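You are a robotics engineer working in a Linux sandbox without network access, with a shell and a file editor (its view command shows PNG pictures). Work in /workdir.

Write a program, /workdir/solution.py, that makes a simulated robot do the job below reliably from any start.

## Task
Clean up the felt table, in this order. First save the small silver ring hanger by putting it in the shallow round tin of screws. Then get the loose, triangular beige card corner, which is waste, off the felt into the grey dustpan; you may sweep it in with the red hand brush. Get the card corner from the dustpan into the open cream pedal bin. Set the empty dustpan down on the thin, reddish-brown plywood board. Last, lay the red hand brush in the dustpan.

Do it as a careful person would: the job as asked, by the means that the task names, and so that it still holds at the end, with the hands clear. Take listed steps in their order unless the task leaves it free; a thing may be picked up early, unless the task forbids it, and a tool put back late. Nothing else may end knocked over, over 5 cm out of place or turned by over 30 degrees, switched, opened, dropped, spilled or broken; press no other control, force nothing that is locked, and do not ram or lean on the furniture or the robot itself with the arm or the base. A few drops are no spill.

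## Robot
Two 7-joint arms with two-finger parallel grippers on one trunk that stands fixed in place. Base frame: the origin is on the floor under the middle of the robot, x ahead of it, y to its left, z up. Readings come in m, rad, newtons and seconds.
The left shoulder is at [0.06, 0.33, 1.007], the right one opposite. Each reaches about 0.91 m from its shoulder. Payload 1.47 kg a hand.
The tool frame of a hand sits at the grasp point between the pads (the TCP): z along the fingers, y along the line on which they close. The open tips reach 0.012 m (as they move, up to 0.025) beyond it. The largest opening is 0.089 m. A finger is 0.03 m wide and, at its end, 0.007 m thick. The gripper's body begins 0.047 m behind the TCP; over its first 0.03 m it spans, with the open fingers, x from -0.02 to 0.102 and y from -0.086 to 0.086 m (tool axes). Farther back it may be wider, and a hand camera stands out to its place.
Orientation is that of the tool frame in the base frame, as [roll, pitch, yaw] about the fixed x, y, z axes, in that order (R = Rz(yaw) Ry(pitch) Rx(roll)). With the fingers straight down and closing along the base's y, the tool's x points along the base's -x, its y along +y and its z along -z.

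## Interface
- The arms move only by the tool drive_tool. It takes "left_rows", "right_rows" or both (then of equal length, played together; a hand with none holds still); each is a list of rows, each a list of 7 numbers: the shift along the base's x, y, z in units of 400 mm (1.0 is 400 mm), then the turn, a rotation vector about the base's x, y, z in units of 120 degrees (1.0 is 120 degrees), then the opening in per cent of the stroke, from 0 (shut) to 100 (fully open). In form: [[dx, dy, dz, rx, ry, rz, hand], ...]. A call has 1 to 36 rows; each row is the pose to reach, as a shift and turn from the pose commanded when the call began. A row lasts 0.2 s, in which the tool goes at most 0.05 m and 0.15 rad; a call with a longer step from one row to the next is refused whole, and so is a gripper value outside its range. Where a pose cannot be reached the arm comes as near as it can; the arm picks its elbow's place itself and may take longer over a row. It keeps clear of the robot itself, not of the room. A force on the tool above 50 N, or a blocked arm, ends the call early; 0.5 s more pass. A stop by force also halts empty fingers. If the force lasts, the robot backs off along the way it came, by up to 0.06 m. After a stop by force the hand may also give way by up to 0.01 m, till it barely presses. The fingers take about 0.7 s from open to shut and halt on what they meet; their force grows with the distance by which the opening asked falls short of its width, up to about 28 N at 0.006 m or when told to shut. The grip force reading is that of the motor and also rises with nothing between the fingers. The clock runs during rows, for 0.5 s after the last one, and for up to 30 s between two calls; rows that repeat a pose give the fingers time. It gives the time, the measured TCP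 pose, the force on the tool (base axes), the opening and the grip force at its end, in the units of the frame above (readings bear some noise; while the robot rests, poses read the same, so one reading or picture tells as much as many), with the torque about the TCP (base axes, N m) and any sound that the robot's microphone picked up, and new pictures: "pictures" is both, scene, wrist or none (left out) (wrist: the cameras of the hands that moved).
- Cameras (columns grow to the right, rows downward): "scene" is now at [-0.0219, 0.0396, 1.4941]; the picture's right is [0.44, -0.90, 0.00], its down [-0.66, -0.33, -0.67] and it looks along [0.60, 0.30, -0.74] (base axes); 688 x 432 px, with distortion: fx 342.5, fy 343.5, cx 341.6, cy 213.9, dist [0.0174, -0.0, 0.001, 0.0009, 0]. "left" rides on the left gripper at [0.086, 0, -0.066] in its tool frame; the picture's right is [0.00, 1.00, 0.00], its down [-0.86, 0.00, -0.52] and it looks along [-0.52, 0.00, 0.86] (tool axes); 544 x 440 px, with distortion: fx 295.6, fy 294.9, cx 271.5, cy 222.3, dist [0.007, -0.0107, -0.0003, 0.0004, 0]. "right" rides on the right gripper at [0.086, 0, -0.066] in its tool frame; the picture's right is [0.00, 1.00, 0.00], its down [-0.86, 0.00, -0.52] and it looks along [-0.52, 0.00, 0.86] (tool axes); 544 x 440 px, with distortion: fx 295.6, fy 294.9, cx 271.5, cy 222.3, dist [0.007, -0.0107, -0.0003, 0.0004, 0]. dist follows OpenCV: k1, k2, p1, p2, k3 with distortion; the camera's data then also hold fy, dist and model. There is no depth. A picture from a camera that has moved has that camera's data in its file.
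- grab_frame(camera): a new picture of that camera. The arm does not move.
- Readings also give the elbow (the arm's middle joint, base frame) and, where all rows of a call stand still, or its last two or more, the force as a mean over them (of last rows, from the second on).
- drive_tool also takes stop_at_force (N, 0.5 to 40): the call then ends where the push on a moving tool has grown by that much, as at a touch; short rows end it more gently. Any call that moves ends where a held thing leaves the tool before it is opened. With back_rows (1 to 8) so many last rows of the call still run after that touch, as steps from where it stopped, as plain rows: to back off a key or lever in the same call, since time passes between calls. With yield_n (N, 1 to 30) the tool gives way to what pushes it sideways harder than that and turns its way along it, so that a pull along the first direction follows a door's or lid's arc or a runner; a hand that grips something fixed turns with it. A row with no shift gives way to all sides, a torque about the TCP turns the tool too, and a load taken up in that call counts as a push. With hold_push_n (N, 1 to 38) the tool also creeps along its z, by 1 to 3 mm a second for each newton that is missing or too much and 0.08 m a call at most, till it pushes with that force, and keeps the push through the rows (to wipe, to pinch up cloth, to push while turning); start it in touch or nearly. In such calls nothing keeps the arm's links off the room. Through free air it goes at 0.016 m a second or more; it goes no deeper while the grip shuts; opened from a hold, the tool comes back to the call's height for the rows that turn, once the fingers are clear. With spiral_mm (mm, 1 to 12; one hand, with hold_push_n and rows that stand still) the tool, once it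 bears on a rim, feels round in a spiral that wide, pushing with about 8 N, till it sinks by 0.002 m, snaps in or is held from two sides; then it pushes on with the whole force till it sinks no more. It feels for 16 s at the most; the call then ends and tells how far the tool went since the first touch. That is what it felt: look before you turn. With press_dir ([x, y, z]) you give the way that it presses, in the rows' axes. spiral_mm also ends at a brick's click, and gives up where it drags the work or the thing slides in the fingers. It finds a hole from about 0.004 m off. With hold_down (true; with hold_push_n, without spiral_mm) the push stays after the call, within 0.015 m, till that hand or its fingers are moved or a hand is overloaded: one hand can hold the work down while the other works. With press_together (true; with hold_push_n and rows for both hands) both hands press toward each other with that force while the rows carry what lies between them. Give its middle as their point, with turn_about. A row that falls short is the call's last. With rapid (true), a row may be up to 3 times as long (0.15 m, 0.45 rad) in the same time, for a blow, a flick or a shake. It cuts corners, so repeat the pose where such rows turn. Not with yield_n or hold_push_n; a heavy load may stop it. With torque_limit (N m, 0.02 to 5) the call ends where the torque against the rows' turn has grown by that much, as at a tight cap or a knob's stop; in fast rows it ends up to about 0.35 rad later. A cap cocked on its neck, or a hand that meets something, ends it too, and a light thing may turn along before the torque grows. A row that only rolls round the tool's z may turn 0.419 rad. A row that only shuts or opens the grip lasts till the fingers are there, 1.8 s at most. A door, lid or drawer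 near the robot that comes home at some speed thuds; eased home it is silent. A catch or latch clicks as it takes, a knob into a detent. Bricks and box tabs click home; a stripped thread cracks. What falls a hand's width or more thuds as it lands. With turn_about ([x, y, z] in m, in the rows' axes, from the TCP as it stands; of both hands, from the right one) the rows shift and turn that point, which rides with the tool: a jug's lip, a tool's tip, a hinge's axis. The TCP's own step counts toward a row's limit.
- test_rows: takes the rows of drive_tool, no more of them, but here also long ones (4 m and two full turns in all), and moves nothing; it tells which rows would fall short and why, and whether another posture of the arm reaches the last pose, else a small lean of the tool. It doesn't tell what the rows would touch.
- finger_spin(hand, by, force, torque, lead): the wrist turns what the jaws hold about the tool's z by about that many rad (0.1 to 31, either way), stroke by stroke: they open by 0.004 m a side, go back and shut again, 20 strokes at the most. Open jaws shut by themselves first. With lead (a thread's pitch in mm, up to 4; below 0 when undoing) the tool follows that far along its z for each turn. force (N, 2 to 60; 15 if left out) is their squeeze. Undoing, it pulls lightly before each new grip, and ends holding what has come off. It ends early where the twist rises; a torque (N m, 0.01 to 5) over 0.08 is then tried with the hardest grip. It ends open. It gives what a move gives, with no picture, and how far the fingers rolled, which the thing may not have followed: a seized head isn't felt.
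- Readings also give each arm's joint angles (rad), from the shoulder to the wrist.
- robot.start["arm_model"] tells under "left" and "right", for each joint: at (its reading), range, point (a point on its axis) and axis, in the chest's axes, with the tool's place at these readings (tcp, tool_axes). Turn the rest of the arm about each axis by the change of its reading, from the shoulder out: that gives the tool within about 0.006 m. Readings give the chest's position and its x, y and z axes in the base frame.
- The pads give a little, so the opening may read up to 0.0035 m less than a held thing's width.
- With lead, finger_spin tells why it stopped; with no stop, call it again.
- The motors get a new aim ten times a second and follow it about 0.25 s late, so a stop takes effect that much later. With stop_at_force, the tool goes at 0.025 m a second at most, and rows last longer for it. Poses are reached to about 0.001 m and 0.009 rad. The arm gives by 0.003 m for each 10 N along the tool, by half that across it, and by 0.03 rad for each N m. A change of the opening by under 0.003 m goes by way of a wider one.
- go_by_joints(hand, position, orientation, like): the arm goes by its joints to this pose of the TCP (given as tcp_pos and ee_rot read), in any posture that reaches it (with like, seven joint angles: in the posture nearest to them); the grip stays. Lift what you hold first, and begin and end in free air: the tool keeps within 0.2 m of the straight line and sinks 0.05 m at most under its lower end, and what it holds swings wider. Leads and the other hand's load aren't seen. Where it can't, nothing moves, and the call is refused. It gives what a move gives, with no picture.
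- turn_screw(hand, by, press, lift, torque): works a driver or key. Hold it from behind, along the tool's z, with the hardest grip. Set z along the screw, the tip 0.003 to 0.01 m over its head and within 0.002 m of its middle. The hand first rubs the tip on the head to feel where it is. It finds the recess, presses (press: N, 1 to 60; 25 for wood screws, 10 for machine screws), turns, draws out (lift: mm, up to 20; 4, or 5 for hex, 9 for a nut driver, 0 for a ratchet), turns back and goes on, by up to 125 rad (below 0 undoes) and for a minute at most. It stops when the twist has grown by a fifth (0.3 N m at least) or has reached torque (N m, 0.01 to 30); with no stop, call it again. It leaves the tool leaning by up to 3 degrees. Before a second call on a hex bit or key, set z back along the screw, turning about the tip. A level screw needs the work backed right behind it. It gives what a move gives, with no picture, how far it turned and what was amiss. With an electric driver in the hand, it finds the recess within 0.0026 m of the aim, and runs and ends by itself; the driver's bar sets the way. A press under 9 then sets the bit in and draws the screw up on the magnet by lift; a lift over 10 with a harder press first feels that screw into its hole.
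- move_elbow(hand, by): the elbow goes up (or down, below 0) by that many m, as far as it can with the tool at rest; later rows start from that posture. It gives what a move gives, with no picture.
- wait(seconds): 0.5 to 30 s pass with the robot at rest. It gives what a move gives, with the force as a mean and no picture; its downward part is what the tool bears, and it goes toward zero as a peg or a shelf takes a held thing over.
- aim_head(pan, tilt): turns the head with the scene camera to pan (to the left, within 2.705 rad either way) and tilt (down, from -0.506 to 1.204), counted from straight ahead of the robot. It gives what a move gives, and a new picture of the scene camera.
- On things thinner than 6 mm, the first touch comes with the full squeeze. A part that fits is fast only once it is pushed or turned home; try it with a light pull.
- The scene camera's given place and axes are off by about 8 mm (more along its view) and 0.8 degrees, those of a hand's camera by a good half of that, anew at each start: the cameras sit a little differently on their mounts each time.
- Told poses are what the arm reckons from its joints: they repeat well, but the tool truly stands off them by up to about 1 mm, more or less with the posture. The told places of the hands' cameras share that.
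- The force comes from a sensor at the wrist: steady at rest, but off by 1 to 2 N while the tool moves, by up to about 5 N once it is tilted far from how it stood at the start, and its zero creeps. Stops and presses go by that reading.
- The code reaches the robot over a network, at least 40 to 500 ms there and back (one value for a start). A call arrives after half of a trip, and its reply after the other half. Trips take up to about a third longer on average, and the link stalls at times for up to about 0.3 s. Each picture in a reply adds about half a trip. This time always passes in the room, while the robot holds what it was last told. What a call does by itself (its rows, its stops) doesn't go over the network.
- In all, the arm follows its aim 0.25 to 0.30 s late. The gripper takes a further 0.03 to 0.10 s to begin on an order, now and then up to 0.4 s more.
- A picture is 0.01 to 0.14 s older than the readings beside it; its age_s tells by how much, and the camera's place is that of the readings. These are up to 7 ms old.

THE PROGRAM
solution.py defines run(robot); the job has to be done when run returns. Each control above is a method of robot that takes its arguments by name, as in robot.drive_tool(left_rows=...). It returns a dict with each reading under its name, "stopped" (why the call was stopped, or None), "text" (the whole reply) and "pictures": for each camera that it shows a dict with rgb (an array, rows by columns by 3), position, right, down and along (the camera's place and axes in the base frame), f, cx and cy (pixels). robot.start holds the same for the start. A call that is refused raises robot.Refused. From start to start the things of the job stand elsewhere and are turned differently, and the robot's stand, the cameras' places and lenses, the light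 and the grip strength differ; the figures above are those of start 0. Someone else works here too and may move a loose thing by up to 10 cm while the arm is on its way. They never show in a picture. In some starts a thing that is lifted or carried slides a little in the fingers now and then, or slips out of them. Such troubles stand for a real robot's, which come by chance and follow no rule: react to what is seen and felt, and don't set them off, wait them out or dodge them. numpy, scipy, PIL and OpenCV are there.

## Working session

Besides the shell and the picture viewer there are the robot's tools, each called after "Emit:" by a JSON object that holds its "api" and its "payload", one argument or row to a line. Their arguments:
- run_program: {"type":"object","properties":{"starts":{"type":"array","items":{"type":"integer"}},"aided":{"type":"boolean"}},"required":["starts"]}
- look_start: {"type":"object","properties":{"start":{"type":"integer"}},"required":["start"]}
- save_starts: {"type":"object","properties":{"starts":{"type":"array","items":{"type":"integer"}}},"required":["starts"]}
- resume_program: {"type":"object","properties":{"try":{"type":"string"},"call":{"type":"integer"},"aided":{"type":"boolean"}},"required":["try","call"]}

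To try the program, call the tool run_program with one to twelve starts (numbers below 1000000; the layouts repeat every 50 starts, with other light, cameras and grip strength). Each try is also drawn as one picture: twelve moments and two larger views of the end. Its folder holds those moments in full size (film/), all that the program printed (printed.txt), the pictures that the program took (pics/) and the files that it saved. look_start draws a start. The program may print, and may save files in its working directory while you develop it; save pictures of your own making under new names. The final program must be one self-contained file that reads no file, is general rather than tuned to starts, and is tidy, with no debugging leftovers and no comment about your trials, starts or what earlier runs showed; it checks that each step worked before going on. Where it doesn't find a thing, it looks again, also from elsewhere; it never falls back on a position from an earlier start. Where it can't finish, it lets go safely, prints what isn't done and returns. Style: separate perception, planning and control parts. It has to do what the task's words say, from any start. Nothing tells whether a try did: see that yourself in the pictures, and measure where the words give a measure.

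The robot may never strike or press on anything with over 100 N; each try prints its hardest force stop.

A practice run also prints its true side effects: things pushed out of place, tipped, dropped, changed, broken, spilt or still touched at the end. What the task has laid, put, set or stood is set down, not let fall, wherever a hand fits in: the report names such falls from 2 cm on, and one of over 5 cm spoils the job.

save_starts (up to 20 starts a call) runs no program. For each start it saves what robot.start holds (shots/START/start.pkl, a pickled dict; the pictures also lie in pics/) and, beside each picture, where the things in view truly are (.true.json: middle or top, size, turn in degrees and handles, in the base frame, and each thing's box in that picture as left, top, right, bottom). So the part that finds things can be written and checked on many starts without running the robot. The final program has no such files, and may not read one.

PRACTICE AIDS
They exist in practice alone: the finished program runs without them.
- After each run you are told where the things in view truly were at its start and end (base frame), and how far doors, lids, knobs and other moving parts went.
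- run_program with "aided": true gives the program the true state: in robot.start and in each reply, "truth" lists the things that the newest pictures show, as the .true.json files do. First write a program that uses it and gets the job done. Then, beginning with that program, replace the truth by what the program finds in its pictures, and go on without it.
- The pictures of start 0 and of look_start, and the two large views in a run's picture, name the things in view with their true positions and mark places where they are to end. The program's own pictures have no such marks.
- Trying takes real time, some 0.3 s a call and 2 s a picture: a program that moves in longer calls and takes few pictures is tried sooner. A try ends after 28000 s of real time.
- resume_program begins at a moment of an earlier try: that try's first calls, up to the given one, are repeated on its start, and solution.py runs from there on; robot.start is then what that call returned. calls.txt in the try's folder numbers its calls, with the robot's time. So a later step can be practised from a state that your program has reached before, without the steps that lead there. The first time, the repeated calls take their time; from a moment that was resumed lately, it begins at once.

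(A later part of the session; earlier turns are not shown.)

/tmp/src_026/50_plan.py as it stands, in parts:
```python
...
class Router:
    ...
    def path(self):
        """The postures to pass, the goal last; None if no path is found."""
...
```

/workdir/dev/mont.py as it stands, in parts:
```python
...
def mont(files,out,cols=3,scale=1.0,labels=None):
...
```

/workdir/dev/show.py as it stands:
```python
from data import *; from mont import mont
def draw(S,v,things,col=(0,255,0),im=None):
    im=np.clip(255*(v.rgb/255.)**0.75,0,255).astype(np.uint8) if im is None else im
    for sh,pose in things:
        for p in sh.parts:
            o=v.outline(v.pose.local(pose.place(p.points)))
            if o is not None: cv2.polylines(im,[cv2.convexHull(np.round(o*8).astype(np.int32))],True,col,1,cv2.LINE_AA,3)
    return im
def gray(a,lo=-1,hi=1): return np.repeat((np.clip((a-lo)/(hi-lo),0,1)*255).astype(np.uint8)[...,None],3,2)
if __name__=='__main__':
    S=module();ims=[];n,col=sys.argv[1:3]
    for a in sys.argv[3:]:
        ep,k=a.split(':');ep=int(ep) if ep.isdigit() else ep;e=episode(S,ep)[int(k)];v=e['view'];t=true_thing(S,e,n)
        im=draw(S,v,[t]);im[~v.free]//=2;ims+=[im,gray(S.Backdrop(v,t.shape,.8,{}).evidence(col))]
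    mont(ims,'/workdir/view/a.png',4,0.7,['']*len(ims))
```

View /workdir/runs/027_start50/film.png

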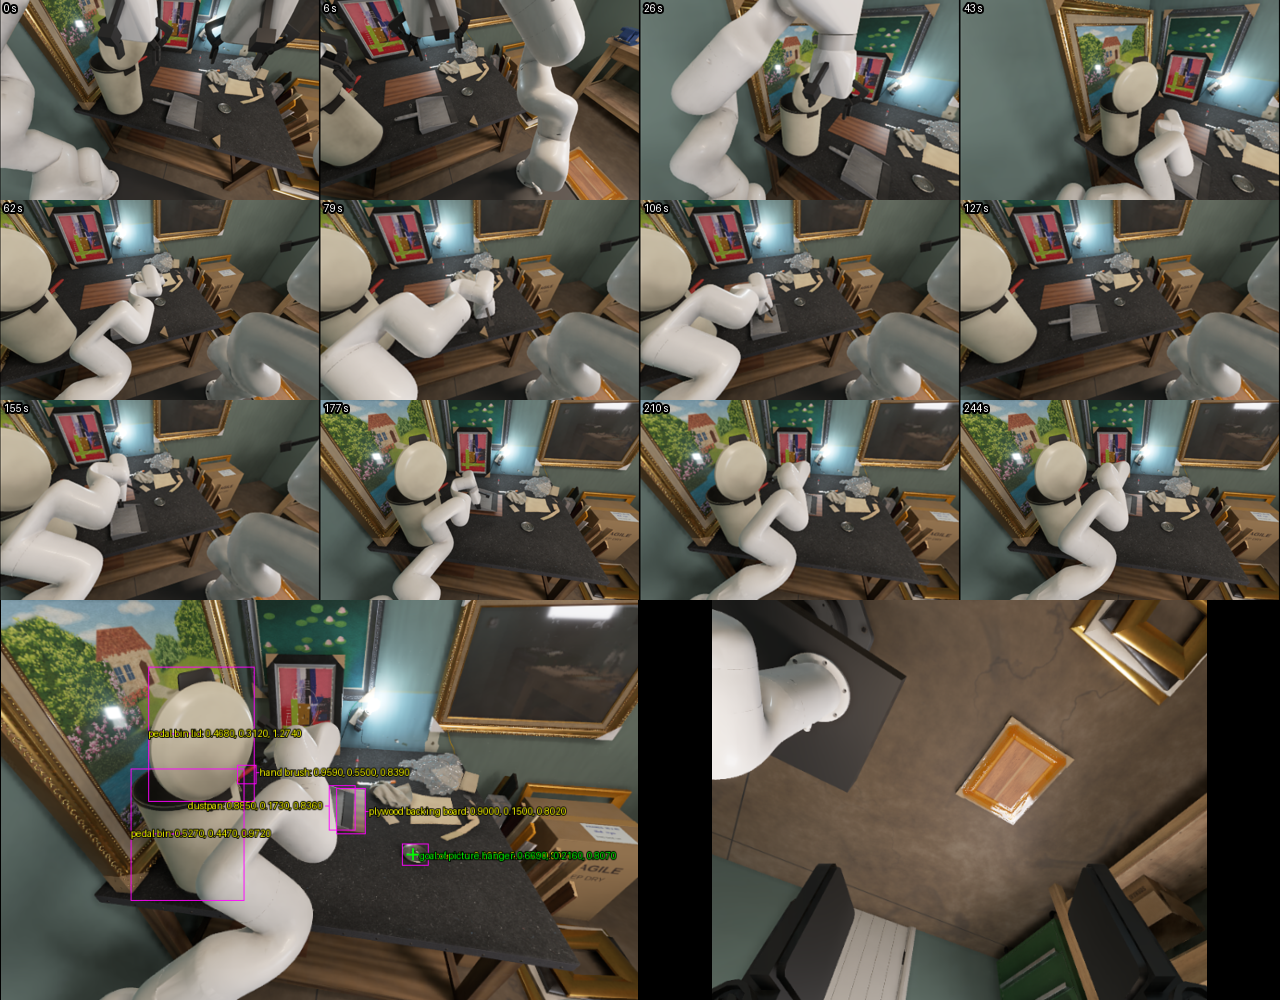

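```bash
cd /workdir; ls runs/027_start50 runs/027_start50/pics | head -70; grep -n "=====\|find\|>>" runs/027_start50/log.txt | tail -60
```

```text
runs/027_start50:
calls.txt
film
film.png
log.txt
pics
pics.pkl
printed.txt
replies.pkl
solution.py

runs/027_start50/pics:
000_left.json
000_left.png
000_right.json
000_right.png
000_scene.json
000_scene.png
001_scene.json
001_scene.png
002_scene.json
002_scene.png
003_scene.json
003_scene.png
004_scene.json
004_scene.png
021_left.json
021_left.png
023_left.json
023_left.png
031_left.json
031_left.png
033_left.json
033_left.png
038_left.json
038_left.png
039_scene.json
039_scene.png
043_left.json
043_left.png
047_left.json
047_left.png
057_left.json
057_left.png
059_left.json
059_left.png
065_left.json
065_left.png
068_left.json
068_left.png
073_left.json
073_left.png
076_left.json
076_left.png
079_left.json
079_left.png
092_left.json
092_left.png
095_left.json
095_left.png
099_left.json
099_left.png
110_left.json
110_left.png
117_left.json
117_left.png
119_left.json
119_left.png
127_left.json
127_left.png
85:===== put card dustpan
88:  find dustpan 2/0
91:  find dustpan 5/0
95:===== look card None
97:  find card 4/0
99:===== take card None
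103:  find card 3/1
106:  find card 3/1
110:===== put card bin
121:  find bin 4/0
124:  find bin 4/0
128:===== look card None
130:  find card NO
134:===== take dustpan None
145:  find dustpan 4/-0
147:>> Trying again: the way down is not free.
149:===== take dustpan None
155:  find dustpan 4/0
158:  find dustpan 1/0
162:===== put dustpan board
167:  find board NO
169:  find board 2/0
172:  find board NO
174:  find board 7/0
178:===== look dustpan None
180:  find dustpan 1/0
183:>> relay brush direct 12.0 None 0s
196:>> Trying again: no hand can take the brush to the dustpan.
199:>> relay brush direct 12.0 None 0s
204:>> Trying again: no hand can take the brush to the dustpan.
207:>> relay brush direct 12.0 None 0s
212:>> Trying again: no hand can take the brush to the dustpan.
215:>> relay brush direct 12.0 None 0s
220:>> Trying again: no hand can take the brush to the dustpan.
223:>> relay brush direct 12.0 None 0s
228:>> Trying again: no hand can take the brush to the dustpan.
231:>> relay brush direct 12.0 None 0s
236:>> Trying again: no hand can take the brush to the dustpan.
239:>> relay brush direct 12.0 None 0s
244:>> Trying again: no hand can take the brush to the dustpan.
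247:>> relay brush direct 12.0 None 0s
252:>> Trying again: no hand can take the brush to the dustpan.
255:>> relay brush direct 12.0 None 0s
260:>> Trying again: no hand can take the brush to the dustpan.
263:>> relay brush direct 12.0 None 0s
268:>> Trying again: no hand can take the brush to the dustpan.
271:>> relay brush direct 12.0 None 0s
276:>> Trying again: no hand can take the brush to the dustpan.
279:>> relay brush direct 12.0 None 0s
284:>> Trying again: no hand can take the brush to the dustpan.
287:>> relay brush direct 12.0 None 0s
292:>> Trying again: no hand can take the brush to the dustpan.
295:>> relay brush direct 12.0 None 0s
300:>> Trying again: no hand can take the brush to the dustpan.
303:>> relay brush direct 12.0 None 0s
308:>> Trying again: no hand can take the brush to the dustpan.
311:>> relay brush direct 12.0 None 0s
316:>> Trying again: no hand can take the brush to the dustpan.
317:>> Stopping: too much has gone wrong.
318:>> Not done: lay the brush in the dustpan.
```

Emit:
{"api": "run_program", "payload": {
  "starts": [63,64,65,66,67,68,69,70,71,72,73,74],
  "aided": true
}}

```text
start 63: the program ran to its end; ended at 211 s after 115 calls; force stops 0; side effects: none; picture: runs/028_start63/film.png
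truly, at the start (base frame, m): picture hanger middle [0.489, 0.28, 0.807], turned 0.0 degrees; screw tin middle [0.555, -0.143, 0.807], turned -58.0 degrees; card corner middle [0.305, -0.044, 0.813], turned -38.0 degrees; dustpan middle [0.37, 0.187, 0.832], turned -90.0 degrees; pedal bin middle [0.34, 0.51, 0.972], turned 0.0 degrees; plywood backing board middle [0.756, 0.259, 0.802], turned 15.0 degrees; hand brush middle [0.627, 0.49, 0.839], turned -6.0 degrees; pedal bin lid middle [0.34, 0.658, 1.274], turned to 94.0 degrees (shut 0.0, open 94.0)
truly, at the end (base frame, m): screw tin middle [0.555, -0.143, 0.807], turned -58.0 degrees; dustpan middle [0.753, 0.258, 0.836], turned 15.0 degrees; pedal bin middle [0.34, 0.51, 0.972], turned 0.0 degrees; plywood backing board middle [0.756, 0.259, 0.802], turned 15.0 degrees; hand brush middle [0.761, 0.298, 0.846], turned -45.0 degrees; pedal bin lid middle [0.34, 0.658, 1.274], turned to 94.0 degrees (shut 0.0, open 94.0)
truly, parts that move: pedal bin lid turns from 0 (shut) to 94 (open) degrees: 94 at the start, 94 to 94 on the way, 94 at the end; pedal turns from 0 (shut) to 6 (open) degrees: -0 at the start, -0 to -0 on the way, -0 at the end; stapler base turns from 170 (shut) to 0 (open) degrees: 0.1 at the start, 0.1 to 0.1 on the way, 0.1 at the end; stapler handle turns from 0 (shut) to 8 (open) degrees: -0 at the start, -0 to -0 on the way, -0 at the end
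The table is cleaned up.

start 64: the program ran to its end; ended at 177 s after 120 calls; force stops 16, the hardest at 73 N; side effects: bin lid was changed; picture: runs/028_start64/film.png
truly, at the start (base frame, m): picture hanger middle [0.489, 0.48, 0.807], turned 0.0 degrees; screw tin middle [0.442, 0.097, 0.807], turned -27.0 degrees; card corner middle [0.401, -0.086, 0.813], turned -57.0 degrees; dustpan middle [0.37, 0.388, 0.832], turned -90.0 degrees; pedal bin middle [0.335, 0.726, 0.972], turned -172.0 degrees; plywood backing board middle [0.773, 0.507, 0.802], turned -106.0 degrees; hand brush middle [0.82, 0.846, 0.839], turned -155.0 degrees; pedal bin lid middle [0.356, 0.58, 1.274], turned to 94.0 degrees (shut 0.0, open 94.0)
truly, at the end (base frame, m): picture hanger middle [0.446, 0.101, 0.811], turned -75.0 degrees; screw tin middle [0.442, 0.097, 0.807], turned -27.0 degrees; card corner middle [0.386, 0.347, 0.817], turned -14.0 degrees; dustpan middle [0.37, 0.388, 0.832], turned -90.0 degrees; pedal bin middle [0.333, 0.725, 0.972], turned -173.0 degrees; plywood backing board middle [0.773, 0.507, 0.802], turned -106.0 degrees; hand brush middle [0.82, 0.846, 0.839], turned -155.0 degrees; wood screw middle [0.463, 0.099, 0.806], turned -116.0 degrees; wood screw middle [0.442, 0.083, 0.806], turned 88.0 degrees; cardboard strip middle [0.67, 0.157, 0.801], turned -90.0 degrees; pedal bin lid middle [0.333, 0.726, 1.163], turned to -0.0 degrees (shut 0.0, open 94.0)
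truly, parts that move: pedal bin lid turns from 0 (shut) to 94 (open) degrees: 94 at the start, -0 to 94 on the way, -0 at the end; stapler base turns from 170 (shut) to 0 (open) degrees: 0.2 at the start, 0.2 to 0.2 on the way, 0.2 at the end; stapler handle turns from 0 (shut) to 8 (open) degrees: -0 at the start, -0 to -0 on the way, -0 at the end
Trying again: the bin is not where it was.
Trying again: a move was stopped on its way.
Trying again: a move was stopped on its way.
Trying again: a move was stopped on its way.
Trying again: a move was stopped on its way.
Trying again: a move was stopped on its way.
Trying again: a move was stopped on its way.
Trying again: a move was stopped on its way.
Trying again: a move was stopped on its way.
Trying again: a move was stopped on its way.
Trying again: a move was stopped on its way.
Trying again: a move was stopped on its way.
Trying again: a move was stopped on its way.
Trying again: a move was stopped on its way.
Trying again: a move was stopped on its way.
Trying again: a move was stopped on its way.
Trying again: a move was stopped on its way.
Stopping: too much has gone wrong.
Not done: get the card corner from the dustpan into the bin.
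Not done: set the dustpan down on the board.
Not done: lay the brush in the dustpan.

start 65: the program ran to its end; ended at 361 s after 203 calls; force stops 0; side effects: none; picture: runs/028_start65/film.png
truly, at the start (base frame, m): picture hanger middle [0.689, 0.18, 0.807], turned 0.0 degrees; screw tin middle [0.713, -0.233, 0.807], turned -109.0 degrees; card corner middle [0.591, -0.409, 0.813], turned -73.0 degrees; dustpan middle [0.57, 0.088, 0.832], turned -90.0 degrees; pedal bin middle [0.513, 0.468, 0.972], turned 167.0 degrees; plywood backing board middle [0.9, 0.15, 0.802], turned -90.0 degrees; hand brush middle [0.809, 0.483, 0.839], turned -139.0 degrees; pedal bin lid middle [0.481, 0.324, 1.274], turned to 94.0 degrees (shut 0.0, open 94.0)
truly, at the end (base frame, m): screw tin middle [0.713, -0.233, 0.807], turned -109.0 degrees; dustpan middle [0.884, 0.131, 0.836], turned 90.0 degrees; pedal bin middle [0.513, 0.468, 0.972], turned 168.0 degrees; plywood backing board middle [0.9, 0.15, 0.802], turned -90.0 degrees; hand brush middle [0.907, 0.16, 0.846], turned 138.0 degrees; pedal bin lid middle [0.481, 0.324, 1.274], turned to 94.0 degrees (shut 0.0, open 94.0)
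truly, parts that move: pedal bin lid turns from 0 (shut) to 94 (open) degrees: 94 at the start, 94 to 94 on the way, 94 at the end; stapler handle turns from 0 (shut) to 8 (open) degrees: -0 at the start, -0 to -0 on the way, -0 at the end; stapler base turns from 170 (shut) to 0 (open) degrees: 0.2 at the start, 0.2 to 0.2 on the way, 0.2 at the end; pedal turns from 0 (shut) to 6 (open) degrees: -0 at the start, -0 to -0 on the way, -0 at the end
relay hanger direct 5.3 left c1.7 g0.6 x0.01 lean 0 roll 0 3s
Trying again: the dustpan slipped out of the fingers.
Trying again: the way down is not free.
The table is cleaned up.

start 66: the program ran to its end; ended at 297 s after 164 calls; force stops 0; side effects: none; picture: runs/028_start66/film.png
truly, at the start (base frame, m): picture hanger middle [0.489, 0.28, 0.807], turned 0.0 degrees; screw tin middle [0.509, -0.139, 0.807], turned -85.0 degrees; card corner middle [0.406, -0.14, 0.813], turned 14.0 degrees; dustpan middle [0.37, 0.188, 0.832], turned -90.0 degrees; pedal bin middle [0.398, 0.565, 0.972], turned 78.0 degrees; plywood backing board middle [0.7, 0.25, 0.802], turned -90.0 degrees; hand brush middle [0.818, 0.587, 0.839], turned -57.0 degrees; pedal bin lid middle [0.253, 0.595, 1.274], turned to 94.0 degrees (shut 0.0, open 94.0)
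truly, at the end (base frame, m): picture hanger middle [0.517, -0.138, 0.813], turned -30.0 degrees; screw tin middle [0.509, -0.139, 0.807], turned -85.0 degrees; dustpan middle [0.695, 0.251, 0.836], turned 91.0 degrees; pedal bin middle [0.398, 0.565, 0.972], turned 78.0 degrees; plywood backing board middle [0.7, 0.25, 0.802], turned -90.0 degrees; hand brush middle [0.749, 0.299, 0.847], turned -179.0 degrees; pedal bin lid middle [0.253, 0.595, 1.274], turned to 94.0 degrees (shut 0.0, open 94.0)
truly, parts that move: pedal bin lid turns from 0 (shut) to 94 (open) degrees: 94 at the start, 94 to 94 on the way, 94 at the end; pedal turns from 0 (shut) to 6 (open) degrees: -0 at the start, -0 to -0 on the way, -0 at the end; stapler base turns from 170 (shut) to 0 (open) degrees: 0.2 at the start, 0.2 to 0.2 on the way, 0.2 at the end; stapler handle turns from 0 (shut) to 8 (open) degrees: -0 at the start, -0 to -0 on the way, -0 at the end
Trying again: the dustpan is not where it was.
The table is cleaned up.

start 67: the program ran to its end; ended at 240 s after 140 calls; force stops 0; side effects: none; picture: runs/028_start67/film.png
truly, at the start (base frame, m): picture hanger middle [0.489, 0.33, 0.807], turned 0.0 degrees; screw tin middle [0.445, -0.064, 0.807], turned 167.0 degrees; card corner middle [0.281, -0.125, 0.813], turned 3.0 degrees; dustpan middle [0.37, 0.238, 0.832], turned -90.0 degrees; pedal bin middle [0.367, 0.601, 0.972], turned 165.0 degrees; plywood backing board middle [0.743, 0.344, 0.802], turned 7.0 degrees; hand brush middle [0.932, 0.649, 0.839], turned 157.0 degrees; pedal bin lid middle [0.328, 0.458, 1.274], turned to 94.0 degrees (shut 0.0, open 94.0)
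truly, at the end (base frame, m): picture hanger middle [0.449, -0.062, 0.813], turned -64.0 degrees; screw tin middle [0.445, -0.064, 0.807], turned 167.0 degrees; dustpan middle [0.743, 0.342, 0.836], turned -174.0 degrees; pedal bin middle [0.367, 0.601, 0.972], turned 165.0 degrees; plywood backing board middle [0.743, 0.344, 0.802], turned 7.0 degrees; hand brush middle [0.705, 0.351, 0.847], turned -129.0 degrees; pedal bin lid middle [0.328, 0.458, 1.274], turned to 94.0 degrees (shut 0.0, open 94.0)
truly, parts that move: pedal bin lid turns from 0 (shut) to 94 (open) degrees: 94 at the start, 94 to 94 on the way, 94 at the end; stapler base turns from 170 (shut) to 0 (open) degrees: 0.2 at the start, 0.2 to 0.2 on the way, 0.2 at the end; stapler handle turns from 0 (shut) to 8 (open) degrees: -0 at the start, -0 to -0 on the way, -0 at the end; pedal turns from 0 (shut) to 6 (open) degrees: -0 at the start, -0 to -0 on the way, -0 at the end
relay brush direct 4.6 None 0s
The table is cleaned up.

start 68: the program ran to its end; ended at 191 s after 127 calls; force stops 0; side effects: none; picture: runs/028_start68/film.png
truly, at the start (base frame, m): picture hanger middle [0.489, 0.48, 0.807], turned 0.0 degrees; screw tin middle [0.537, 0.093, 0.807], turned -169.0 degrees; card corner middle [0.228, 0.114, 0.813], turned -175.0 degrees; dustpan middle [0.37, 0.388, 0.832], turned -90.0 degrees; pedal bin middle [0.324, 0.745, 0.972], turned 82.0 degrees; plywood backing board middle [0.7, 0.45, 0.802], turned -90.0 degrees; hand brush middle [0.872, 0.75, 0.839], turned -153.0 degrees
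truly, at the end (base frame, m): picture hanger middle [0.539, 0.095, 0.813], turned -32.0 degrees; screw tin middle [0.537, 0.093, 0.807], turned -169.0 degrees; dustpan middle [0.699, 0.45, 0.836], turned 91.0 degrees; pedal bin middle [0.324, 0.745, 0.972], turned 82.0 degrees; plywood backing board middle [0.7, 0.45, 0.802], turned -90.0 degrees; hand brush middle [0.718, 0.469, 0.846], turned 136.0 degrees; pedal bin lid middle [0.178, 0.767, 1.274], turned to 94.0 degrees (shut 0.0, open 94.0)
truly, parts that move: pedal turns from 0 (shut) to 6 (open) degrees: -0 at the start, -0 to -0 on the way, -0 at the end; stapler base turns from 170 (shut) to 0 (open) degrees: 0.2 at the start, 0.2 to 0.2 on the way, 0.2 at the end; stapler handle turns from 0 (shut) to 8 (open) degrees: -0 at the start, -0 to -0 on the way, -0 at the end; pedal bin lid turns from 0 (shut) to 94 (open) degrees: 94 at the start, 94 to 94 on the way, 94 at the end
The table is cleaned up.

start 69: the program ran to its end; ended at 216 s after 140 calls; force stops 0; side effects: none; picture: runs/028_start69/film.png
truly, at the start (base frame, m): picture hanger middle [0.539, 0.33, 0.807], turned 0.0 degrees; screw tin middle [0.499, -0.002, 0.807], turned 90.0 degrees; card corner middle [0.294, -0.045, 0.813], turned -149.0 degrees; dustpan middle [0.42, 0.238, 0.832], turned -90.0 degrees; pedal bin middle [0.323, 0.633, 0.972], turned 87.0 degrees; plywood backing board middle [0.75, 0.3, 0.802], turned -90.0 degrees; hand brush middle [0.682, 0.527, 0.839], turned 179.0 degrees; pedal bin lid middle [0.175, 0.641, 1.274], turned to 94.0 degrees (shut 0.0, open 94.0)
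truly, at the end (base frame, m): picture hanger middle [0.501, 0.002, 0.813], turned -33.0 degrees; screw tin middle [0.499, -0.002, 0.807], turned 90.0 degrees; dustpan middle [0.743, 0.302, 0.836], turned 91.0 degrees; pedal bin middle [0.323, 0.633, 0.972], turned 87.0 degrees; plywood backing board middle [0.75, 0.3, 0.802], turned -90.0 degrees; hand brush middle [0.76, 0.321, 0.846], turned 136.0 degrees
truly, parts that move: pedal bin lid turns from 0 (shut) to 94 (open) degrees: 94 at the start, 94 to 94 on the way, 94 at the end; pedal turns from 0 (shut) to 6 (open) degrees: -0 at the start, -0 to -0 on the way, -0 at the end; stapler base turns from 170 (shut) to 0 (open) degrees: 0.2 at the start, 0.2 to 0.2 on the way, 0.2 at the end; stapler handle turns from 0 (shut) to 8 (open) degrees: -0 at the start, -0 to -0 on the way, -0 at the end
The table is cleaned up.

start 70: the program ran to its end; ended at 6 s after 3 calls; force stops 0; side effects: none; picture: runs/028_start70/film.png
truly, at the start (base frame, m): picture hanger middle [0.489, 0.28, 0.807], turned 0.0 degrees; screw tin middle [0.541, -0.061, 0.807], turned 125.0 degrees; card corner middle [0.369, -0.226, 0.813], turned -81.0 degrees; dustpan middle [0.37, 0.188, 0.832], turned -90.0 degrees; pedal bin middle [0.283, 0.567, 0.972], turned 87.0 degrees; plywood backing board middle [0.7, 0.25, 0.802], turned -90.0 degrees; hand brush middle [0.673, 0.553, 0.839], turned -167.0 degrees; pedal bin lid middle [0.135, 0.576, 1.274], turned to 94.0 degrees (shut 0.0, open 94.0)
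truly, at the end (base frame, m): picture hanger middle [0.489, 0.28, 0.807], turned 0.0 degrees; screw tin middle [0.541, -0.061, 0.807], turned 125.0 degrees; card corner middle [0.369, -0.226, 0.813], turned -81.0 degrees; dustpan middle [0.37, 0.188, 0.832], turned -90.0 degrees; pedal bin middle [0.283, 0.567, 0.972], turned 87.0 degrees; plywood backing board middle [0.7, 0.25, 0.802], turned -90.0 degrees; hand brush middle [0.673, 0.553, 0.839], turned -167.0 degrees
truly, parts that move: pedal bin lid turns from 0 (shut) to 94 (open) degrees: 94 at the start, 94 to 94 on the way, 94 at the end
Stopping: the bin is not in sight.
Not done: put the hanger in the screw tin.
Not done: get the card corner into the dustpan.
Not done: get the card corner from the dustpan into the bin.
Not done: set the dustpan down on the board.
Not done: lay the brush in the dustpan.

start 71: the program ran to its end; ended at 200 s after 133 calls; force stops 0; side effects: none; picture: runs/028_start71/film.png
truly, at the start (base frame, m): picture hanger middle [0.489, 0.23, 0.807], turned 0.0 degrees; screw tin middle [0.479, -0.107, 0.807], turned -10.0 degrees; card corner middle [0.24, -0.15, 0.813], turned -143.0 degrees; dustpan middle [0.37, 0.138, 0.832], turned -90.0 degrees; pedal bin middle [0.383, 0.499, 0.972], turned -5.0 degrees; plywood backing board middle [0.7, 0.2, 0.802], turned -90.0 degrees; hand brush middle [0.752, 0.488, 0.839], turned 25.0 degrees
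truly, at the end (base frame, m): picture hanger middle [0.486, -0.105, 0.813], turned -27.0 degrees; screw tin middle [0.479, -0.107, 0.807], turned -10.0 degrees; dustpan middle [0.7, 0.199, 0.836], turned 90.0 degrees; pedal bin middle [0.383, 0.499, 0.972], turned -5.0 degrees; plywood backing board middle [0.7, 0.2, 0.802], turned -90.0 degrees; hand brush middle [0.687, 0.216, 0.846], turned 45.0 degrees; pedal bin lid middle [0.395, 0.646, 1.274], turned to 94.0 degrees (shut 0.0, open 94.0); pedal middle [0.37, 0.35, 0.839], turned to -0.0 degrees (shut 0.0, open 6.0)
truly, parts that move: pedal turns from 0 (shut) to 6 (open) degrees: -0 at the start, -0 to -0 on the way, -0 at the end; stapler base turns from 170 (shut) to 0 (open) degrees: 0.2 at the start, 0.2 to 0.2 on the way, 0.2 at the end; stapler handle turns from 0 (shut) to 8 (open) degrees: -0 at the start, -0 to -0 on the way, -0 at the end; pedal bin lid turns from 0 (shut) to 94 (open) degrees: 94 at the start, 94 to 94 on the way, 94 at the end
The table is cleaned up.

start 72: the program ran to its end; ended at 211 s after 133 calls; force stops 0; side effects: none; picture: runs/028_start72/film.png
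truly, at the start (base frame, m): picture hanger middle [0.489, 0.28, 0.807], turned 0.0 degrees; screw tin middle [0.502, -0.105, 0.807], turned 14.0 degrees; card corner middle [0.42, -0.3, 0.813], turned -59.0 degrees; dustpan middle [0.37, 0.188, 0.832], turned -90.0 degrees; pedal bin middle [0.357, 0.573, 0.972], turned 89.0 degrees; plywood backing board middle [0.76, 0.237, 0.802], turned -173.0 degrees; hand brush middle [0.787, 0.556, 0.839], turned 43.0 degrees; pedal bin lid middle [0.209, 0.577, 1.274], turned to 94.0 degrees (shut 0.0, open 94.0)
truly, at the end (base frame, m): picture hanger middle [0.507, -0.101, 0.811], turned -59.0 degrees; screw tin middle [0.502, -0.105, 0.807], turned 14.0 degrees; dustpan middle [0.755, 0.24, 0.836], turned -171.0 degrees; pedal bin middle [0.357, 0.573, 0.972], turned 89.0 degrees; plywood backing board middle [0.76, 0.237, 0.802], turned -173.0 degrees; hand brush middle [0.716, 0.286, 0.846], turned -96.0 degrees; pedal bin lid middle [0.209, 0.577, 1.274], turned to 94.0 degrees (shut 0.0, open 94.0)
truly, parts that move: pedal bin lid turns from 0 (shut) to 94 (open) degrees: 94 at the start, 94 to 94 on the way, 94 at the end; pedal turns from 0 (shut) to 6 (open) degrees: -0 at the start, -0 to -0 on the way, -0 at the end; stapler base turns from 170 (shut) to 0 (open) degrees: 0.2 at the start, 0.2 to 0.2 on the way, 0.2 at the end; stapler handle turns from 0 (shut) to 8 (open) degrees: -0 at the start, -0 to -0 on the way, -0 at the end
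The table is cleaned up.

start 73: the program ran to its end; ended at 252 s after 172 calls; force stops 0; side effects: none; picture: runs/028_start73/film.png
truly, at the start (base frame, m): picture hanger middle [0.489, 0.38, 0.807], turned 0.0 degrees; screw tin middle [0.467, 0.044, 0.807], turned -111.0 degrees; card corner middle [0.337, -0.116, 0.813], turned -98.0 degrees; dustpan middle [0.37, 0.288, 0.832], turned -90.0 degrees; pedal bin middle [0.283, 0.662, 0.972], turned -168.0 degrees; plywood backing board middle [0.7, 0.35, 0.802], turned -90.0 degrees; hand brush middle [0.801, 0.689, 0.839], turned -69.0 degrees; pedal bin lid middle [0.313, 0.517, 1.274], turned to 94.0 degrees (shut 0.0, open 94.0)
truly, at the end (base frame, m): picture hanger middle [0.474, 0.044, 0.813], turned -12.0 degrees; screw tin middle [0.467, 0.044, 0.807], turned -111.0 degrees; dustpan middle [0.698, 0.345, 0.836], turned 90.0 degrees; pedal bin middle [0.283, 0.662, 0.972], turned -168.0 degrees; plywood backing board middle [0.7, 0.35, 0.802], turned -90.0 degrees; hand brush middle [0.722, 0.365, 0.844], turned 159.0 degrees; pedal bin lid middle [0.313, 0.517, 1.274], turned to 94.0 degrees (shut 0.0, open 94.0)
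truly, parts that move: pedal bin lid turns from 0 (shut) to 94 (open) degrees: 94 at the start, 94 to 94 on the way, 94 at the end; stapler base turns from 170 (shut) to 0 (open) degrees: 0.2 at the start, 0.2 to 0.2 on the way, 0.2 at the end; pedal turns from 0 (shut) to 6 (open) degrees: -0 at the start, -0 to -0 on the way, -0 at the end; stapler handle turns from 0 (shut) to 8 (open) degrees: -0 at the start, -0 to -0 on the way, -0 at the end
Trying again: something has moved.
Trying again: the hanger is not where it was.
Trying again: the dustpan slipped out of the fingers.
The table is cleaned up.

start 74: the program ran to its end; ended at 380 s after 288 calls; force stops 6, the hardest at 74 N; side effects: bin lid was changed; picture: runs/028_start74/film.png
truly, at the start (base frame, m): picture hanger middle [0.539, 0.33, 0.807], turned 0.0 degrees; screw tin middle [0.545, -0.106, 0.807], turned -69.0 degrees; card corner middle [0.402, -0.234, 0.813], turned 179.0 degrees; dustpan middle [0.42, 0.238, 0.832], turned -90.0 degrees; pedal bin middle [0.321, 0.604, 0.972], turned 91.0 degrees; plywood backing board middle [0.75, 0.3, 0.802], turned -90.0 degrees; hand brush middle [0.668, 0.6, 0.839], turned -151.0 degrees; pedal bin lid middle [0.173, 0.602, 1.274], turned to 94.0 degrees (shut 0.0, open 94.0)
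truly, at the end (base frame, m): picture hanger middle [0.551, -0.109, 0.813], turned -49.0 degrees; screw tin middle [0.545, -0.106, 0.807], turned -69.0 degrees; card corner middle [0.438, 0.169, 0.817], turned -106.0 degrees; dustpan middle [0.42, 0.238, 0.832], turned -90.0 degrees; pedal bin middle [0.31, 0.602, 0.972], turned 94.0 degrees; plywood backing board middle [0.75, 0.3, 0.802], turned -90.0 degrees; hand brush middle [0.668, 0.6, 0.839], turned -151.0 degrees; cardboard strip middle [0.72, 0.007, 0.801], turned -90.0 degrees
truly, parts that move: pedal bin lid turns from 0 (shut) to 94 (open) degrees: 94 at the start, -0 to 94 on the way, -0 at the end; pedal turns from 0 (shut) to 6 (open) degrees: -0 at the start, -0 to -0 on the way, -0 at the end; stapler base turns from 170 (shut) to 0 (open) degrees: 0.2 at the start, 0.2 to 0.2 on the way, 0.2 at the end; stapler handle turns from 0 (shut) to 8 (open) degrees: -0 at the start, -0 to -0 on the way, -0 at the end
Trying again: the bin is not where it was.
Trying again: the bin is not where it was.
Trying again: a move was stopped on its way.
Trying again: a move was stopped on its way.
Trying again: a move was stopped on its way.
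Trying again: a move was stopped on its way.
Trying again: the bin is not where it was.
Trying again: the bin is not where it was.
Trying again: a move was stopped on its way.
Trying again: a move was stopped on its way.
Trying again: the bin is not where it was.
Trying again: the bin is not where it was.
Trying again: the bin is not where it was.
Trying again: the bin is not where it was.
Trying again: the bin is not where it was.
Trying again: the bin is not where it was.
Trying again: the bin is not where it was.
Stopping: too much has gone wrong.
Not done: get the card corner from the dustpan into the bin.
Not done: set the dustpan down on the board.
Not done: lay the brush in the dustpan.
```

```bash
cd /workdir; cat dev/dbg.py dev/replay.py dev/pv.py; grep -n "survey" runs/028_start64/log.txt; sed -n '/put card bin/,$p' runs/028_start64/log.txt | head -50 | cut -c1-260
```

```text
import sys;sys.path.insert(0,'/workdir/dev')
from replay import *
from show import draw,gray; from mont import mont
import types
run,name=sys.argv[1:3];want=set(map(int,sys.argv[3:]))
S=types.ModuleType('sol');exec(compile(src(),'/tmp/sol_mod.py','exec'),S.__dict__);robot=Robot(run,max(want)+1);job=S.Job(robot);ims=[];lab=[]
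f0=S.Eyes.find
def find(s,n,views):
    if n==name and robot.k in want:
        want.discard(robot.k);t=s.things[n];v=views[-1];B=s.backdrops(t,[v]);g=S.fit(t,B,s.others(n),t.pose)
        print(robot.k,v.camera,'share %.2f'%S.share_in_sight(B[0],t),g and np.round(g[2:],2),g and round(1000*S.norm(g.thing.pose.p-t.pose.p)))
        im=draw(S,v,[t])
        if g: im=draw(S,v,[g.thing],(255,0,0),im)
        im[~B[0].open]//=3;ims.append(im);lab.append(str(robot.k))
    return f0(s,n,views)
S.Eyes.find=find
try: job.do()
except Diverged as e: print('stopped',e.args)
mont(ims,'/workdir/view/a.png',3,.8,lab)
"replay.py RUN: feeds the logged replies of a run to the present source, as long as the kinds of calls agree"
import sys,os;sys.path.insert(0,'/workdir/dev')
from common import *; from logs import entries
class Diverged(BaseException): pass
def replies(run):
    out=[];pics=[e['file'] for e in entries(run)]
    with open(f'/workdir/runs/{run}/replies.pkl','rb') as f:
        for _ in range(5000):
            try: out.append(pickle.load(f))
            except EOFError: break
    for c,a,r in out:
        for p in ((r or {}).get('pictures') or {}).values(): p['file']=pics.pop(0)
    return out
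class Robot:
    class Refused(Exception): pass
    def __init__(s,run,stop=10**9): s.R=replies(run);s.k=0;s.stop=stop;s.start=s.full(s.R[0][2])
    def full(s,r):
        for p in (r.get('pictures') or {}).values(): p['rgb']=cv2.imread(p['file'])[...,::-1].copy()
        return r
    def __getattr__(s,name):
        def f(**a):
            s.k+=1
            if s.k>=min(len(s.R),s.stop) or s.R[s.k][0]!=name: raise Diverged(s.k,name)
            if s.R[s.k][2] is None: raise s.Refused('as logged')
            return s.full(s.R[s.k][2])
        return f
def replay(run,stop=10**9,log=False):
    "the module and the job as they stand when call number `stop` is asked for"
    import types
    text=src()+(open('/workdir/dev/logger.py').read() if log else '');open('/tmp/sol_mod.py','w').write(text);S=types.ModuleType('sol');exec(compile(text,'/tmp/sol_mod.py','exec'),S.__dict__)
    os.makedirs('/tmp/rp',exist_ok=True);os.chdir('/tmp/rp');robot=Robot(run,stop);job=S.Job(robot)
    try: job.do()
    except Diverged as e: print('stopped at',e.args)
    except S.Trouble as e: print('TROUBLE',e)
    return S,job
if __name__=='__main__': replay(sys.argv[1],log=True)
"pv.py RUN NAME cols scale n1 n2 ...: pictures by log number, with the true place of NAME ringed (last known truth at or after it)"
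from logs import *
run,name,cols,scale,*ns=sys.argv[1:];es=entries(run);ims=[];L=[]
for n in ns:
    k=[i for i,e in enumerate(es) if e["n"]>=int(n)][0];e=es[k];p=loadpic(e['file']);im=np.clip(255*(p['rgb']/255.)**.8,0,255).astype(np.uint8)
    t=[x['T'][name] for x in es[k:]+es[k::-1] if name in x['T']]
    if t: u=proj(p,t[0]['centre']);cv2.circle(im,tuple(int(a) for a in u),int(.03*p['f']/np.linalg.norm(p['position']-t[0]['centre']))+5,(0,255,0),1)
    ims.append(im);L.append(n+' '+os.path.basename(e['file'])[:-4])
mont(ims,'/workdir/view/a.png',int(cols),float(scale),L)
13:survey ['bin 5/99', 'dustpan 3/0', 'board 5/-0', 'card 6/-1', 'tin 4/-0', 'brush 7/-1', 'hanger 3/0'] [Wall(normal=array([ 0.   ,  0.992, -0.13 ]), offset=np.float64(0.8432342944018667))] (array([1., 0., 0.]), np.float64(0.16500000000000023))
===== put card bin
  route 2 0.03 [0.066 0.053] 0.5s
 56   96.6 go_by l p[0.408 0.422 1.022] w0.0412 g27 F[-0.2 -0.2 -0.5]  [card (0.422, 0.432, 1.01, -21.0, 15) rel[-0.    -0.018  0.011]]
 57   98.0 go_by l p[0.406 0.465 1.136] w0.0412 g27 F[-0.1  0.  -0.8]  [card (0.419, 0.474, 1.121, -27.0, 26) rel[-0.    -0.018  0.011]]
 58   99.4 go_by l p[0.357 0.446 1.262] w0.0412 g27 F[ 0.2  0.  -0.9]  [card (0.368, 0.454, 1.246, -35.0, 30) rel[-0.001 -0.017  0.011]]
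 59  100.9 go_by l p[0.314 0.722 1.241] w0.0412 g27 F[-0.2 -0.4 -0.4]  SOUND ['heard: thud'] [card (0.322, 0.738, 1.229, 14.0, 0) rel[-0.001 -0.017  0.012]]
 60    0.0 grab_ left [card (0.324, 0.738, 1.231, 14.0, 0)]
  find bin NO
 61  102.5 aim_h 
  find bin NO
 62  103.8 drive l p[0.316 0.721 1.242] w0.0412 g27 F[-0.2  0.   0. ] 
>> Trying again: the bin is not where it was.
===== look bin None
 63    0.0 grab_ left
  find bin NO
 64  105.6 aim_h 
  find bin NO
  vantage [0.34 0.84 0.8 ] 0.48 left 0.0s
 65  107.4 go_by l p[0.342 0.709 1.214] w0.0405 g26 F[-9.7  1.3 21.5]  [card (0.353, 0.723, 1.202, 0.0, 3) rel[-0.001 -0.018  0.011]]
 66  108.7 go_by l p[0.344 0.71  1.213] w0.0412 g28 F[-1.   0.2  2.8] dq[-0.07 -0.11  0.23 -0.18 -0.17  0.13  0.19] STOP stopped (left hand): the force on the tool passed its limit at 69 N (the readings are from after the stop); th [card (0.357, 0.722, 1.203, 
>> Trying again: a move was stopped on its way.
===== look bin None
 67    0.0 grab_ left
  find bin NO
 68  110.3 aim_h 
  find bin NO
  vantage [0.34 0.84 0.8 ] 0.48 left 0.0s
 69  112.2 go_by l p[0.344 0.708 1.214] w0.0412 g27 F[-3.2 -1.7  5.2] dq[-0.09 -0.05  0.18 -0.12 -0.1   0.08  0.08] STOP stopped (left hand): the force on the tool passed its limit at 58 N (the readings are from after the stop); th [card (0.358, 0.719, 1.204, 
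>> Trying again: a move was stopped on its way.
===== look bin None
 70    0.0 grab_ left
  find bin NO
 71  113.8 aim_h 
  find bin NO
  vantage [0.34 0.84 0.8 ] 0.48 left 0.0s
 72  115.6 go_by l p[0.341 0.708 1.216] w0.0412 g27 F[-1.3 -2.8  5.3] dq[-0.27 -0.11  0.45 -0.24 -0.18  0.17  0.21] STOP stopped (left hand): the force on the tool passed its limit at 61 N (the readings are from after the stop); th [card (0.357, 0.718, 1.207, 
>> Trying again: a move was stopped on its way.
===== look bin None
 73    0.0 grab_ left
  find bin NO
 74  117.2 aim_h 
  find bin NO
  vantage [0.34 0.84 0.8 ] 0.48 left 0.0s
 75  119.0 go_by l p[0.338 0.711 1.216] w0.0407 g26 F[-2.7  0.3  4.2] dq[-0.12 -0.05  0.25 -0.2  -0.11  0.13  0.14] STOP stopped (left hand): the force on the tool passed its limit at 72 N (the readings are from after the stop); th [card (0.355, 0.72, 1.208, -
>> Trying again: a move was stopped on its way.
===== look bin None
 76    0.0 grab_ left
  find bin NO
 77  120.6 aim_h 
  find bin NO
```

```bash
cd /workdir; grep -n "survey" runs/028_start74/log.txt; sed -n '/put card bin/,$p' runs/028_start74/log.txt | head -70 | cut -c1-260; cat runs/028_start70/log.txt
```

```text
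13:survey ['bin 2/-57', 'dustpan 1/0', 'board 2/-0', 'card 3/-1', 'tin 5/0', 'brush 1/-0', 'hanger 1/0'] [Wall(normal=array([ 0.   ,  0.992, -0.13 ]), offset=np.float64(0.6994578198132224))] (array([1., 0., 0.]), np.float64(0.21000000000000027))
===== put card bin
  route 2 0.03 [0.069 0.042] 0.2s
 58   91.6 go_by l p[0.473 0.273 0.967] w0.0409 g26 F[0.3 0.1 0.3]  SOUND ['heard: thud'] [card (0.484, 0.263, 0.952, -92.0, 10) rel[0.002 0.017 0.012]]
 59   92.8 go_by l p[0.497 0.342 1.052] w0.0409 g26 F[0.1 0.  0.4]  [card (0.51, 0.334, 1.037, -83.0, 10) rel[0.002 0.017 0.012]]
 60   94.1 go_by l p[0.483 0.363 1.19 ] w0.0409 g27 F[-0.4 -0.1  0. ]  [card (0.498, 0.356, 1.177, -79.0, 2) rel[0.003 0.017 0.012]]
 61   95.2 go_by l p[0.334 0.586 1.242] w0.0409 g26 F[-0.2  0.2  0.2]  [card (0.351, 0.589, 1.23, -45.0, 1) rel[0.003 0.017 0.012]]
 62    0.0 grab_ left
  find bin NO
 63   96.5 aim_h 
  find bin NO
 64   97.6 drive l p[0.335 0.584 1.242] w0.0409 g27 F[-0.1  0.2  0.6]  [card (0.352, 0.587, 1.23, -44.0, 1) rel[0.003 0.017 0.012]]
>> Trying again: the bin is not where it was.
===== look bin None
 65    0.0 grab_ left
  find bin NO
 66   99.1 aim_h 
  find bin NO
  vantage [0.41 0.51 0.8 ] 0.48 left 0.0s
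  route 3 0.03 [0.042 0.063] 0.1s
 67  100.5 go_by l p[0.377 0.555 1.244] w0.0409 g27 F[0.2 0.3 0.6]  [card (0.394, 0.553, 1.233, -60.0, 2) rel[0.002 0.017 0.011]]
 68  102.5 go_by l p[0.513 0.477 1.184] w0.0409 g27 F[0.4 0.2 0.2] dq[-0.12 -0.02  0.15  0.   -0.03  0.    0.02]  [card (0.523, 0.465, 1.17, -107.0, 9) rel[0.002 0.017 0.012]]
 69  103.3 go_by l p[0.518 0.485 1.172] w0.0409 g27 F[0.2 0.7 0.4]  [card (0.528, 0.473, 1.157, -108.0, 11) rel[0.002 0.017 0.012]]
 70    0.0 grab_ left
  find bin NO
  vantage [0.32 0.48 0.8 ] 0.48 left 0.0s
 71  105.0 go_by l p[0.486 0.422 1.19 ] w0.0409 g27 F[0.2 0.  0.5]  [card (0.499, 0.418, 1.174, -84.0, 21) rel[0.002 0.017 0.012]]
 72  106.3 go_by l p[0.459 0.367 1.176] w0.0409 g27 F[0.5 0.2 0. ]  [card (0.474, 0.373, 1.162, -57.0, 33) rel[0.003 0.017 0.012]]
 73  107.5 go_by l p[0.436 0.328 1.137] w0.0409 g27 F[0.9 0.3 0.3]  [card (0.447, 0.342, 1.127, -23.0, 45) rel[0.003 0.017 0.012]]
 74    0.0 grab_ left
  find bin 8/145
===== put card bin
  route 3 0.03 [0.071 0.036] 0.7s
 75  110.0 go_by l p[0.582 0.301 1.24 ] w0.0409 g27 F[-0.2  0.4  0.3]  [card (0.601, 0.309, 1.236, -38.0, 26) rel[0.003 0.017 0.012]]
 76  111.2 go_by l p[0.63  0.335 1.473] w0.0409 g26 F[-1.1 -0.3  0.4]  [card (0.648, 0.342, 1.48, -51.0, 61) rel[0.004 0.017 0.012]]
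 77  112.5 go_by l p[0.514 0.574 1.507] w0.0409 g27 F[-0.4 -0.4  0.2]  [card (0.526, 0.589, 1.514, -18.0, 64) rel[0.004 0.017 0.012]]
 78  113.9 go_by l p[0.309 0.655 1.593] w0.0409 g26 F[ 0.3  0.3 -0.2]  [card (0.313, 0.673, 1.603, -6.0, 76) rel[0.003 0.017 0.012]]
 79  115.0 go_by l p[0.329 0.678 1.456] w0.0409 g26 F[0.1 0.4 0.6]  [card (0.336, 0.698, 1.458, 17.0, 51) rel[0.004 0.017 0.012]]
 80  116.9 go_by l p[0.325 0.662 1.331] w0.0409 g27 F[-0.3  0.1  0.1]  [card (0.332, 0.681, 1.326, 19.0, 26) rel[0.004 0.017 0.012]]
 81  118.0 go_by l p[0.294 0.626 1.242] w0.0409 g27 F[0.  0.1 0.4]  [card (0.299, 0.643, 1.23, 15.0, 0) rel[0.004 0.017 0.012]]
 82    0.0 grab_ left
  find bin NO
 83  119.4 aim_h 
  find bin NO
 84  120.4 drive l p[0.294 0.627 1.242] w0.0409 g27 F[0.1 0.1 0.6] 
>> Trying again: the bin is not where it was.
===== look bin None
 85    0.0 grab_ left
  find bin NO
 86  121.8 aim_h 
  find bin NO
  vantage [0.31 0.74 0.8 ] 0.48 left 0.0s
  route 3 0.03 [0.036 0.034] 0.2s
 87  123.7 go_by l p[0.295 0.622 1.234] w0.0409 g27 F[0.3 0.4 0.3]  [card (0.308, 0.633, 1.222, -11.0, 4) rel[0.003 0.017 0.011]]
 88  125.0 go_by l p[0.296 0.617 1.227] w0.0409 g27 F[-0.2  0.1  0.5]  [card (0.313, 0.62, 1.216, -38.0, 9) rel[0.002 0.017 0.011]]
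 89  126.3 go_by l p[0.296 0.612 1.221] w0.0409 g27 F[-0.5  0.1  0.6]  [card (0.314, 0.606, 1.212, -65.0, 13) rel[0.002 0.017 0.011]]
 90  127.6 go_by l p[0.296 0.607 1.219] w0.0409 g27 F[-2.1 -0.6  5.3]  [card (0.311, 0.593, 1.212, -93.0, 17) rel[0.003 0.018 0.012]]
 91  128.8 go_by l p[0.295 0.604 1.219] w0.0409 g26 F[-4.8  2.5  9.2]  [card (0.303, 0.584, 1.214, -121.0, 20) rel[0.002 0.018 0.012]]
 92  130.1 go_by l p[0.292 0.599 1.221] w0.0409 g27 F[-11.    1.3  18.3]  [card (0.292, 0.577, 1.217, -148.0, 24) rel[0.003 0.018 0.012]]
 93  131.4 go_by l p[0.292 0.595 1.222] w0.0409 g26 F[-9.2  4.6 16.8]  [card (0.284, 0.575, 1.217, -173.0, 27) rel[0.003 0.018 0.011]]
 94  132.7 go_by l p[0.289 0.585 1.222] w0.0415 g28 F[-14.1  -4.9  17.9]  [card (0.276, 0.569, 1.215, 163.0, 27) rel[0.004 0.018 0.012]]
 95  134.0 go_by l p[0.303 0.577 1.334] w0.0415 g28 F[-0.5 -0.2  0.6]  [card (0.291, 0.566, 1.318, 140.0, 25) rel[0.005 0.018 0.013]]
 96  135.2 go_by l p[0.284 0.566 1.326] w0.0412 g28 F[-0.4  0.3  0.2]  [card (0.273, 0.554, 1.311, 164.0, 12) rel[0.004 0.018 0.012]]
 97    0.0 grab_ left
  find bin NO
  vantage [0.22 0.7  0.8 ] 0.48 left 0.0s
  route 2 0.03 [0.034 0.032] 0.1s
 98  137.3 go_by l p[0.291 0.601 1.295] w0.0412 g28 F[-0.4  0.2  0.5]  [card (0.28, 0.589, 1.28, 161.0, 11) rel[0.004 0.018 0.012]]
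 99  139.3 go_by l p[0.307 0.629 1.221] w0.0412 g28 F[0.  0.3 0.5]  [card (0.291, 0.616, 1.21, 159.0, 3) rel[0.004 0.019 0.012]]
100  140.4 go_by l p[0.31  0.637 1.215] w0.0412 g28 F[ 0.2 -0.2  3.9] dq[ 0.1   0.05 -0.2  -0.1   0.1   0.06 -0.01] STOP stopped (left hand): the force on the tool passed its limit at 74 N (the readings are from after the stop); th [card (0.294, 0.626, 1.206, 
>> Trying again: a move was stopped on its way.
  1    1.7 aim_h 
  2    3.6 aim_h 
  3    5.6 aim_h 
  find bin NO
>> Stopping: the bin is not in sight.
>> Not done: put the hanger in the screw tin.
>> Not done: get the card corner into the dustpan.
>> Not done: get the card corner from the dustpan into the bin.
>> Not done: set the dustpan down on the board.
>> Not done: lay the brush in the dustpan.
```

```bash
cd /workdir; cat dev/show.py dev/mont.py dev/logs.py; python3 - <<'E'
import sys;sys.path.insert(0,'dev')
from mont import mont
import cv2,glob
ims=[];L=[]
for r,fs in (('028_start64',['000_scene','001_scene','004_scene','000_left']),('028_start74',['000_scene','001_scene','004_scene','000_left']),('028_start70',['000_scene','001_scene','002_scene','000_left'])):
    for f in fs:
        im=cv2.imread(f'runs/{r}/pics/{f}.png')[...,::-1];im=cv2.copyMakeBorder(im,0,440-im.shape[0],0,688-im.shape[1],0);ims.append(im);L.append(r[-2:]+' '+f)
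mont(ims,'view/a.png',4,.62,L)
E
```

```text
from data import *; from mont import mont
def draw(S,v,things,col=(0,255,0),im=None):
    im=np.clip(255*(v.rgb/255.)**0.75,0,255).astype(np.uint8) if im is None else im
    for sh,pose in things:
        for p in sh.parts:
            o=v.outline(v.pose.local(pose.place(p.points)))
            if o is not None: cv2.polylines(im,[cv2.convexHull(np.round(o*8).astype(np.int32))],True,col,1,cv2.LINE_AA,3)
    return im
def gray(a,lo=-1,hi=1): return np.repeat((np.clip((a-lo)/(hi-lo),0,1)*255).astype(np.uint8)[...,None],3,2)
if __name__=='__main__':
    S=module();ims=[];n,col=sys.argv[1:3]
    for a in sys.argv[3:]:
        ep,k=a.split(':');ep=int(ep) if ep.isdigit() else ep;e=episode(S,ep)[int(k)];v=e['view'];t=true_thing(S,e,n)
        im=draw(S,v,[t]);im[~v.free]//=2;ims+=[im,gray(S.Backdrop(v,t.shape,.8,{}).evidence(col))]
    mont(ims,'/workdir/view/a.png',4,0.7,['']*len(ims))
import sys,glob
from PIL import Image,ImageDraw
def mont(files,out,cols=3,scale=1.0,labels=None):
    ims=[Image.open(f).convert('RGB') if isinstance(f,str) else Image.fromarray(f) for f in files]
    w=int(max(i.width for i in ims)*scale);h=int(max(i.height for i in ims)*scale)
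    W=Image.new('RGB',(w*cols,h*((len(ims)+cols-1)//cols)))
    for k,i in enumerate(ims):
        i=i.resize((int(i.width*scale),int(i.height*scale)),Image.LANCZOS if scale<1 else Image.BICUBIC)
        l=labels[k] if labels else (files[k].split('/')[-1] if isinstance(files[k],str) else str(k))
        ImageDraw.Draw(i).text((3,3),str(l),fill=(255,255,0))
        W.paste(i,(w*(k%cols),h*(k//cols)))
    W.save(out)
if __name__=='__main__':
    mont(sys.argv[4:],sys.argv[1],int(sys.argv[2]),float(sys.argv[3]))
import sys,time; sys.path.insert(0,'/workdir/dev')
from common import *; from mont import mont
def entries(run):
    "logged pictures of a run, each with its picture dict"
    L=pickle.load(open(f'/workdir/runs/{run}/pics.pkl','rb'));files=sorted(glob.glob(f'/workdir/runs/{run}/pics/*.json'));meta=[(f,json.load(open(f))) for f in files];out=[];used=set()
    for e in L:
        c=[f for f,m in meta if f not in used and f.endswith(e['camera']+'.json') and np.abs(np.array(m['position'])-e['position']).max()<3e-4 and np.abs(np.array(m['along'])-e['along']).max()<1e-3]
        if c:
            f=min(c,key=lambda f:abs(int(os.path.basename(f).split('_')[0])-e['n']));used.add(f);e['file']=f[:-5]+'.png';e['T']={NAMES.get(t['name'],t['name']):t for t in e['truth'] or []};out.append(e)
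    return out
if __name__=='__main__':
    fs=[];lab=[]
    kind,name=sys.argv[1:3]
    for run in sys.argv[5:]:
        for e in entries(run):
            if e['stage'] and e['stage'][0] in kind.split(',') and e['stage'][1]==name: fs.append(e['file']);lab.append(run[9:]+' '+os.path.basename(e['file'])[:-4]+' '+e['stage'][0])
    mont(fs,'/workdir/view/a.png',int(sys.argv[3]),float(sys.argv[4]),lab);print(len(fs))
```

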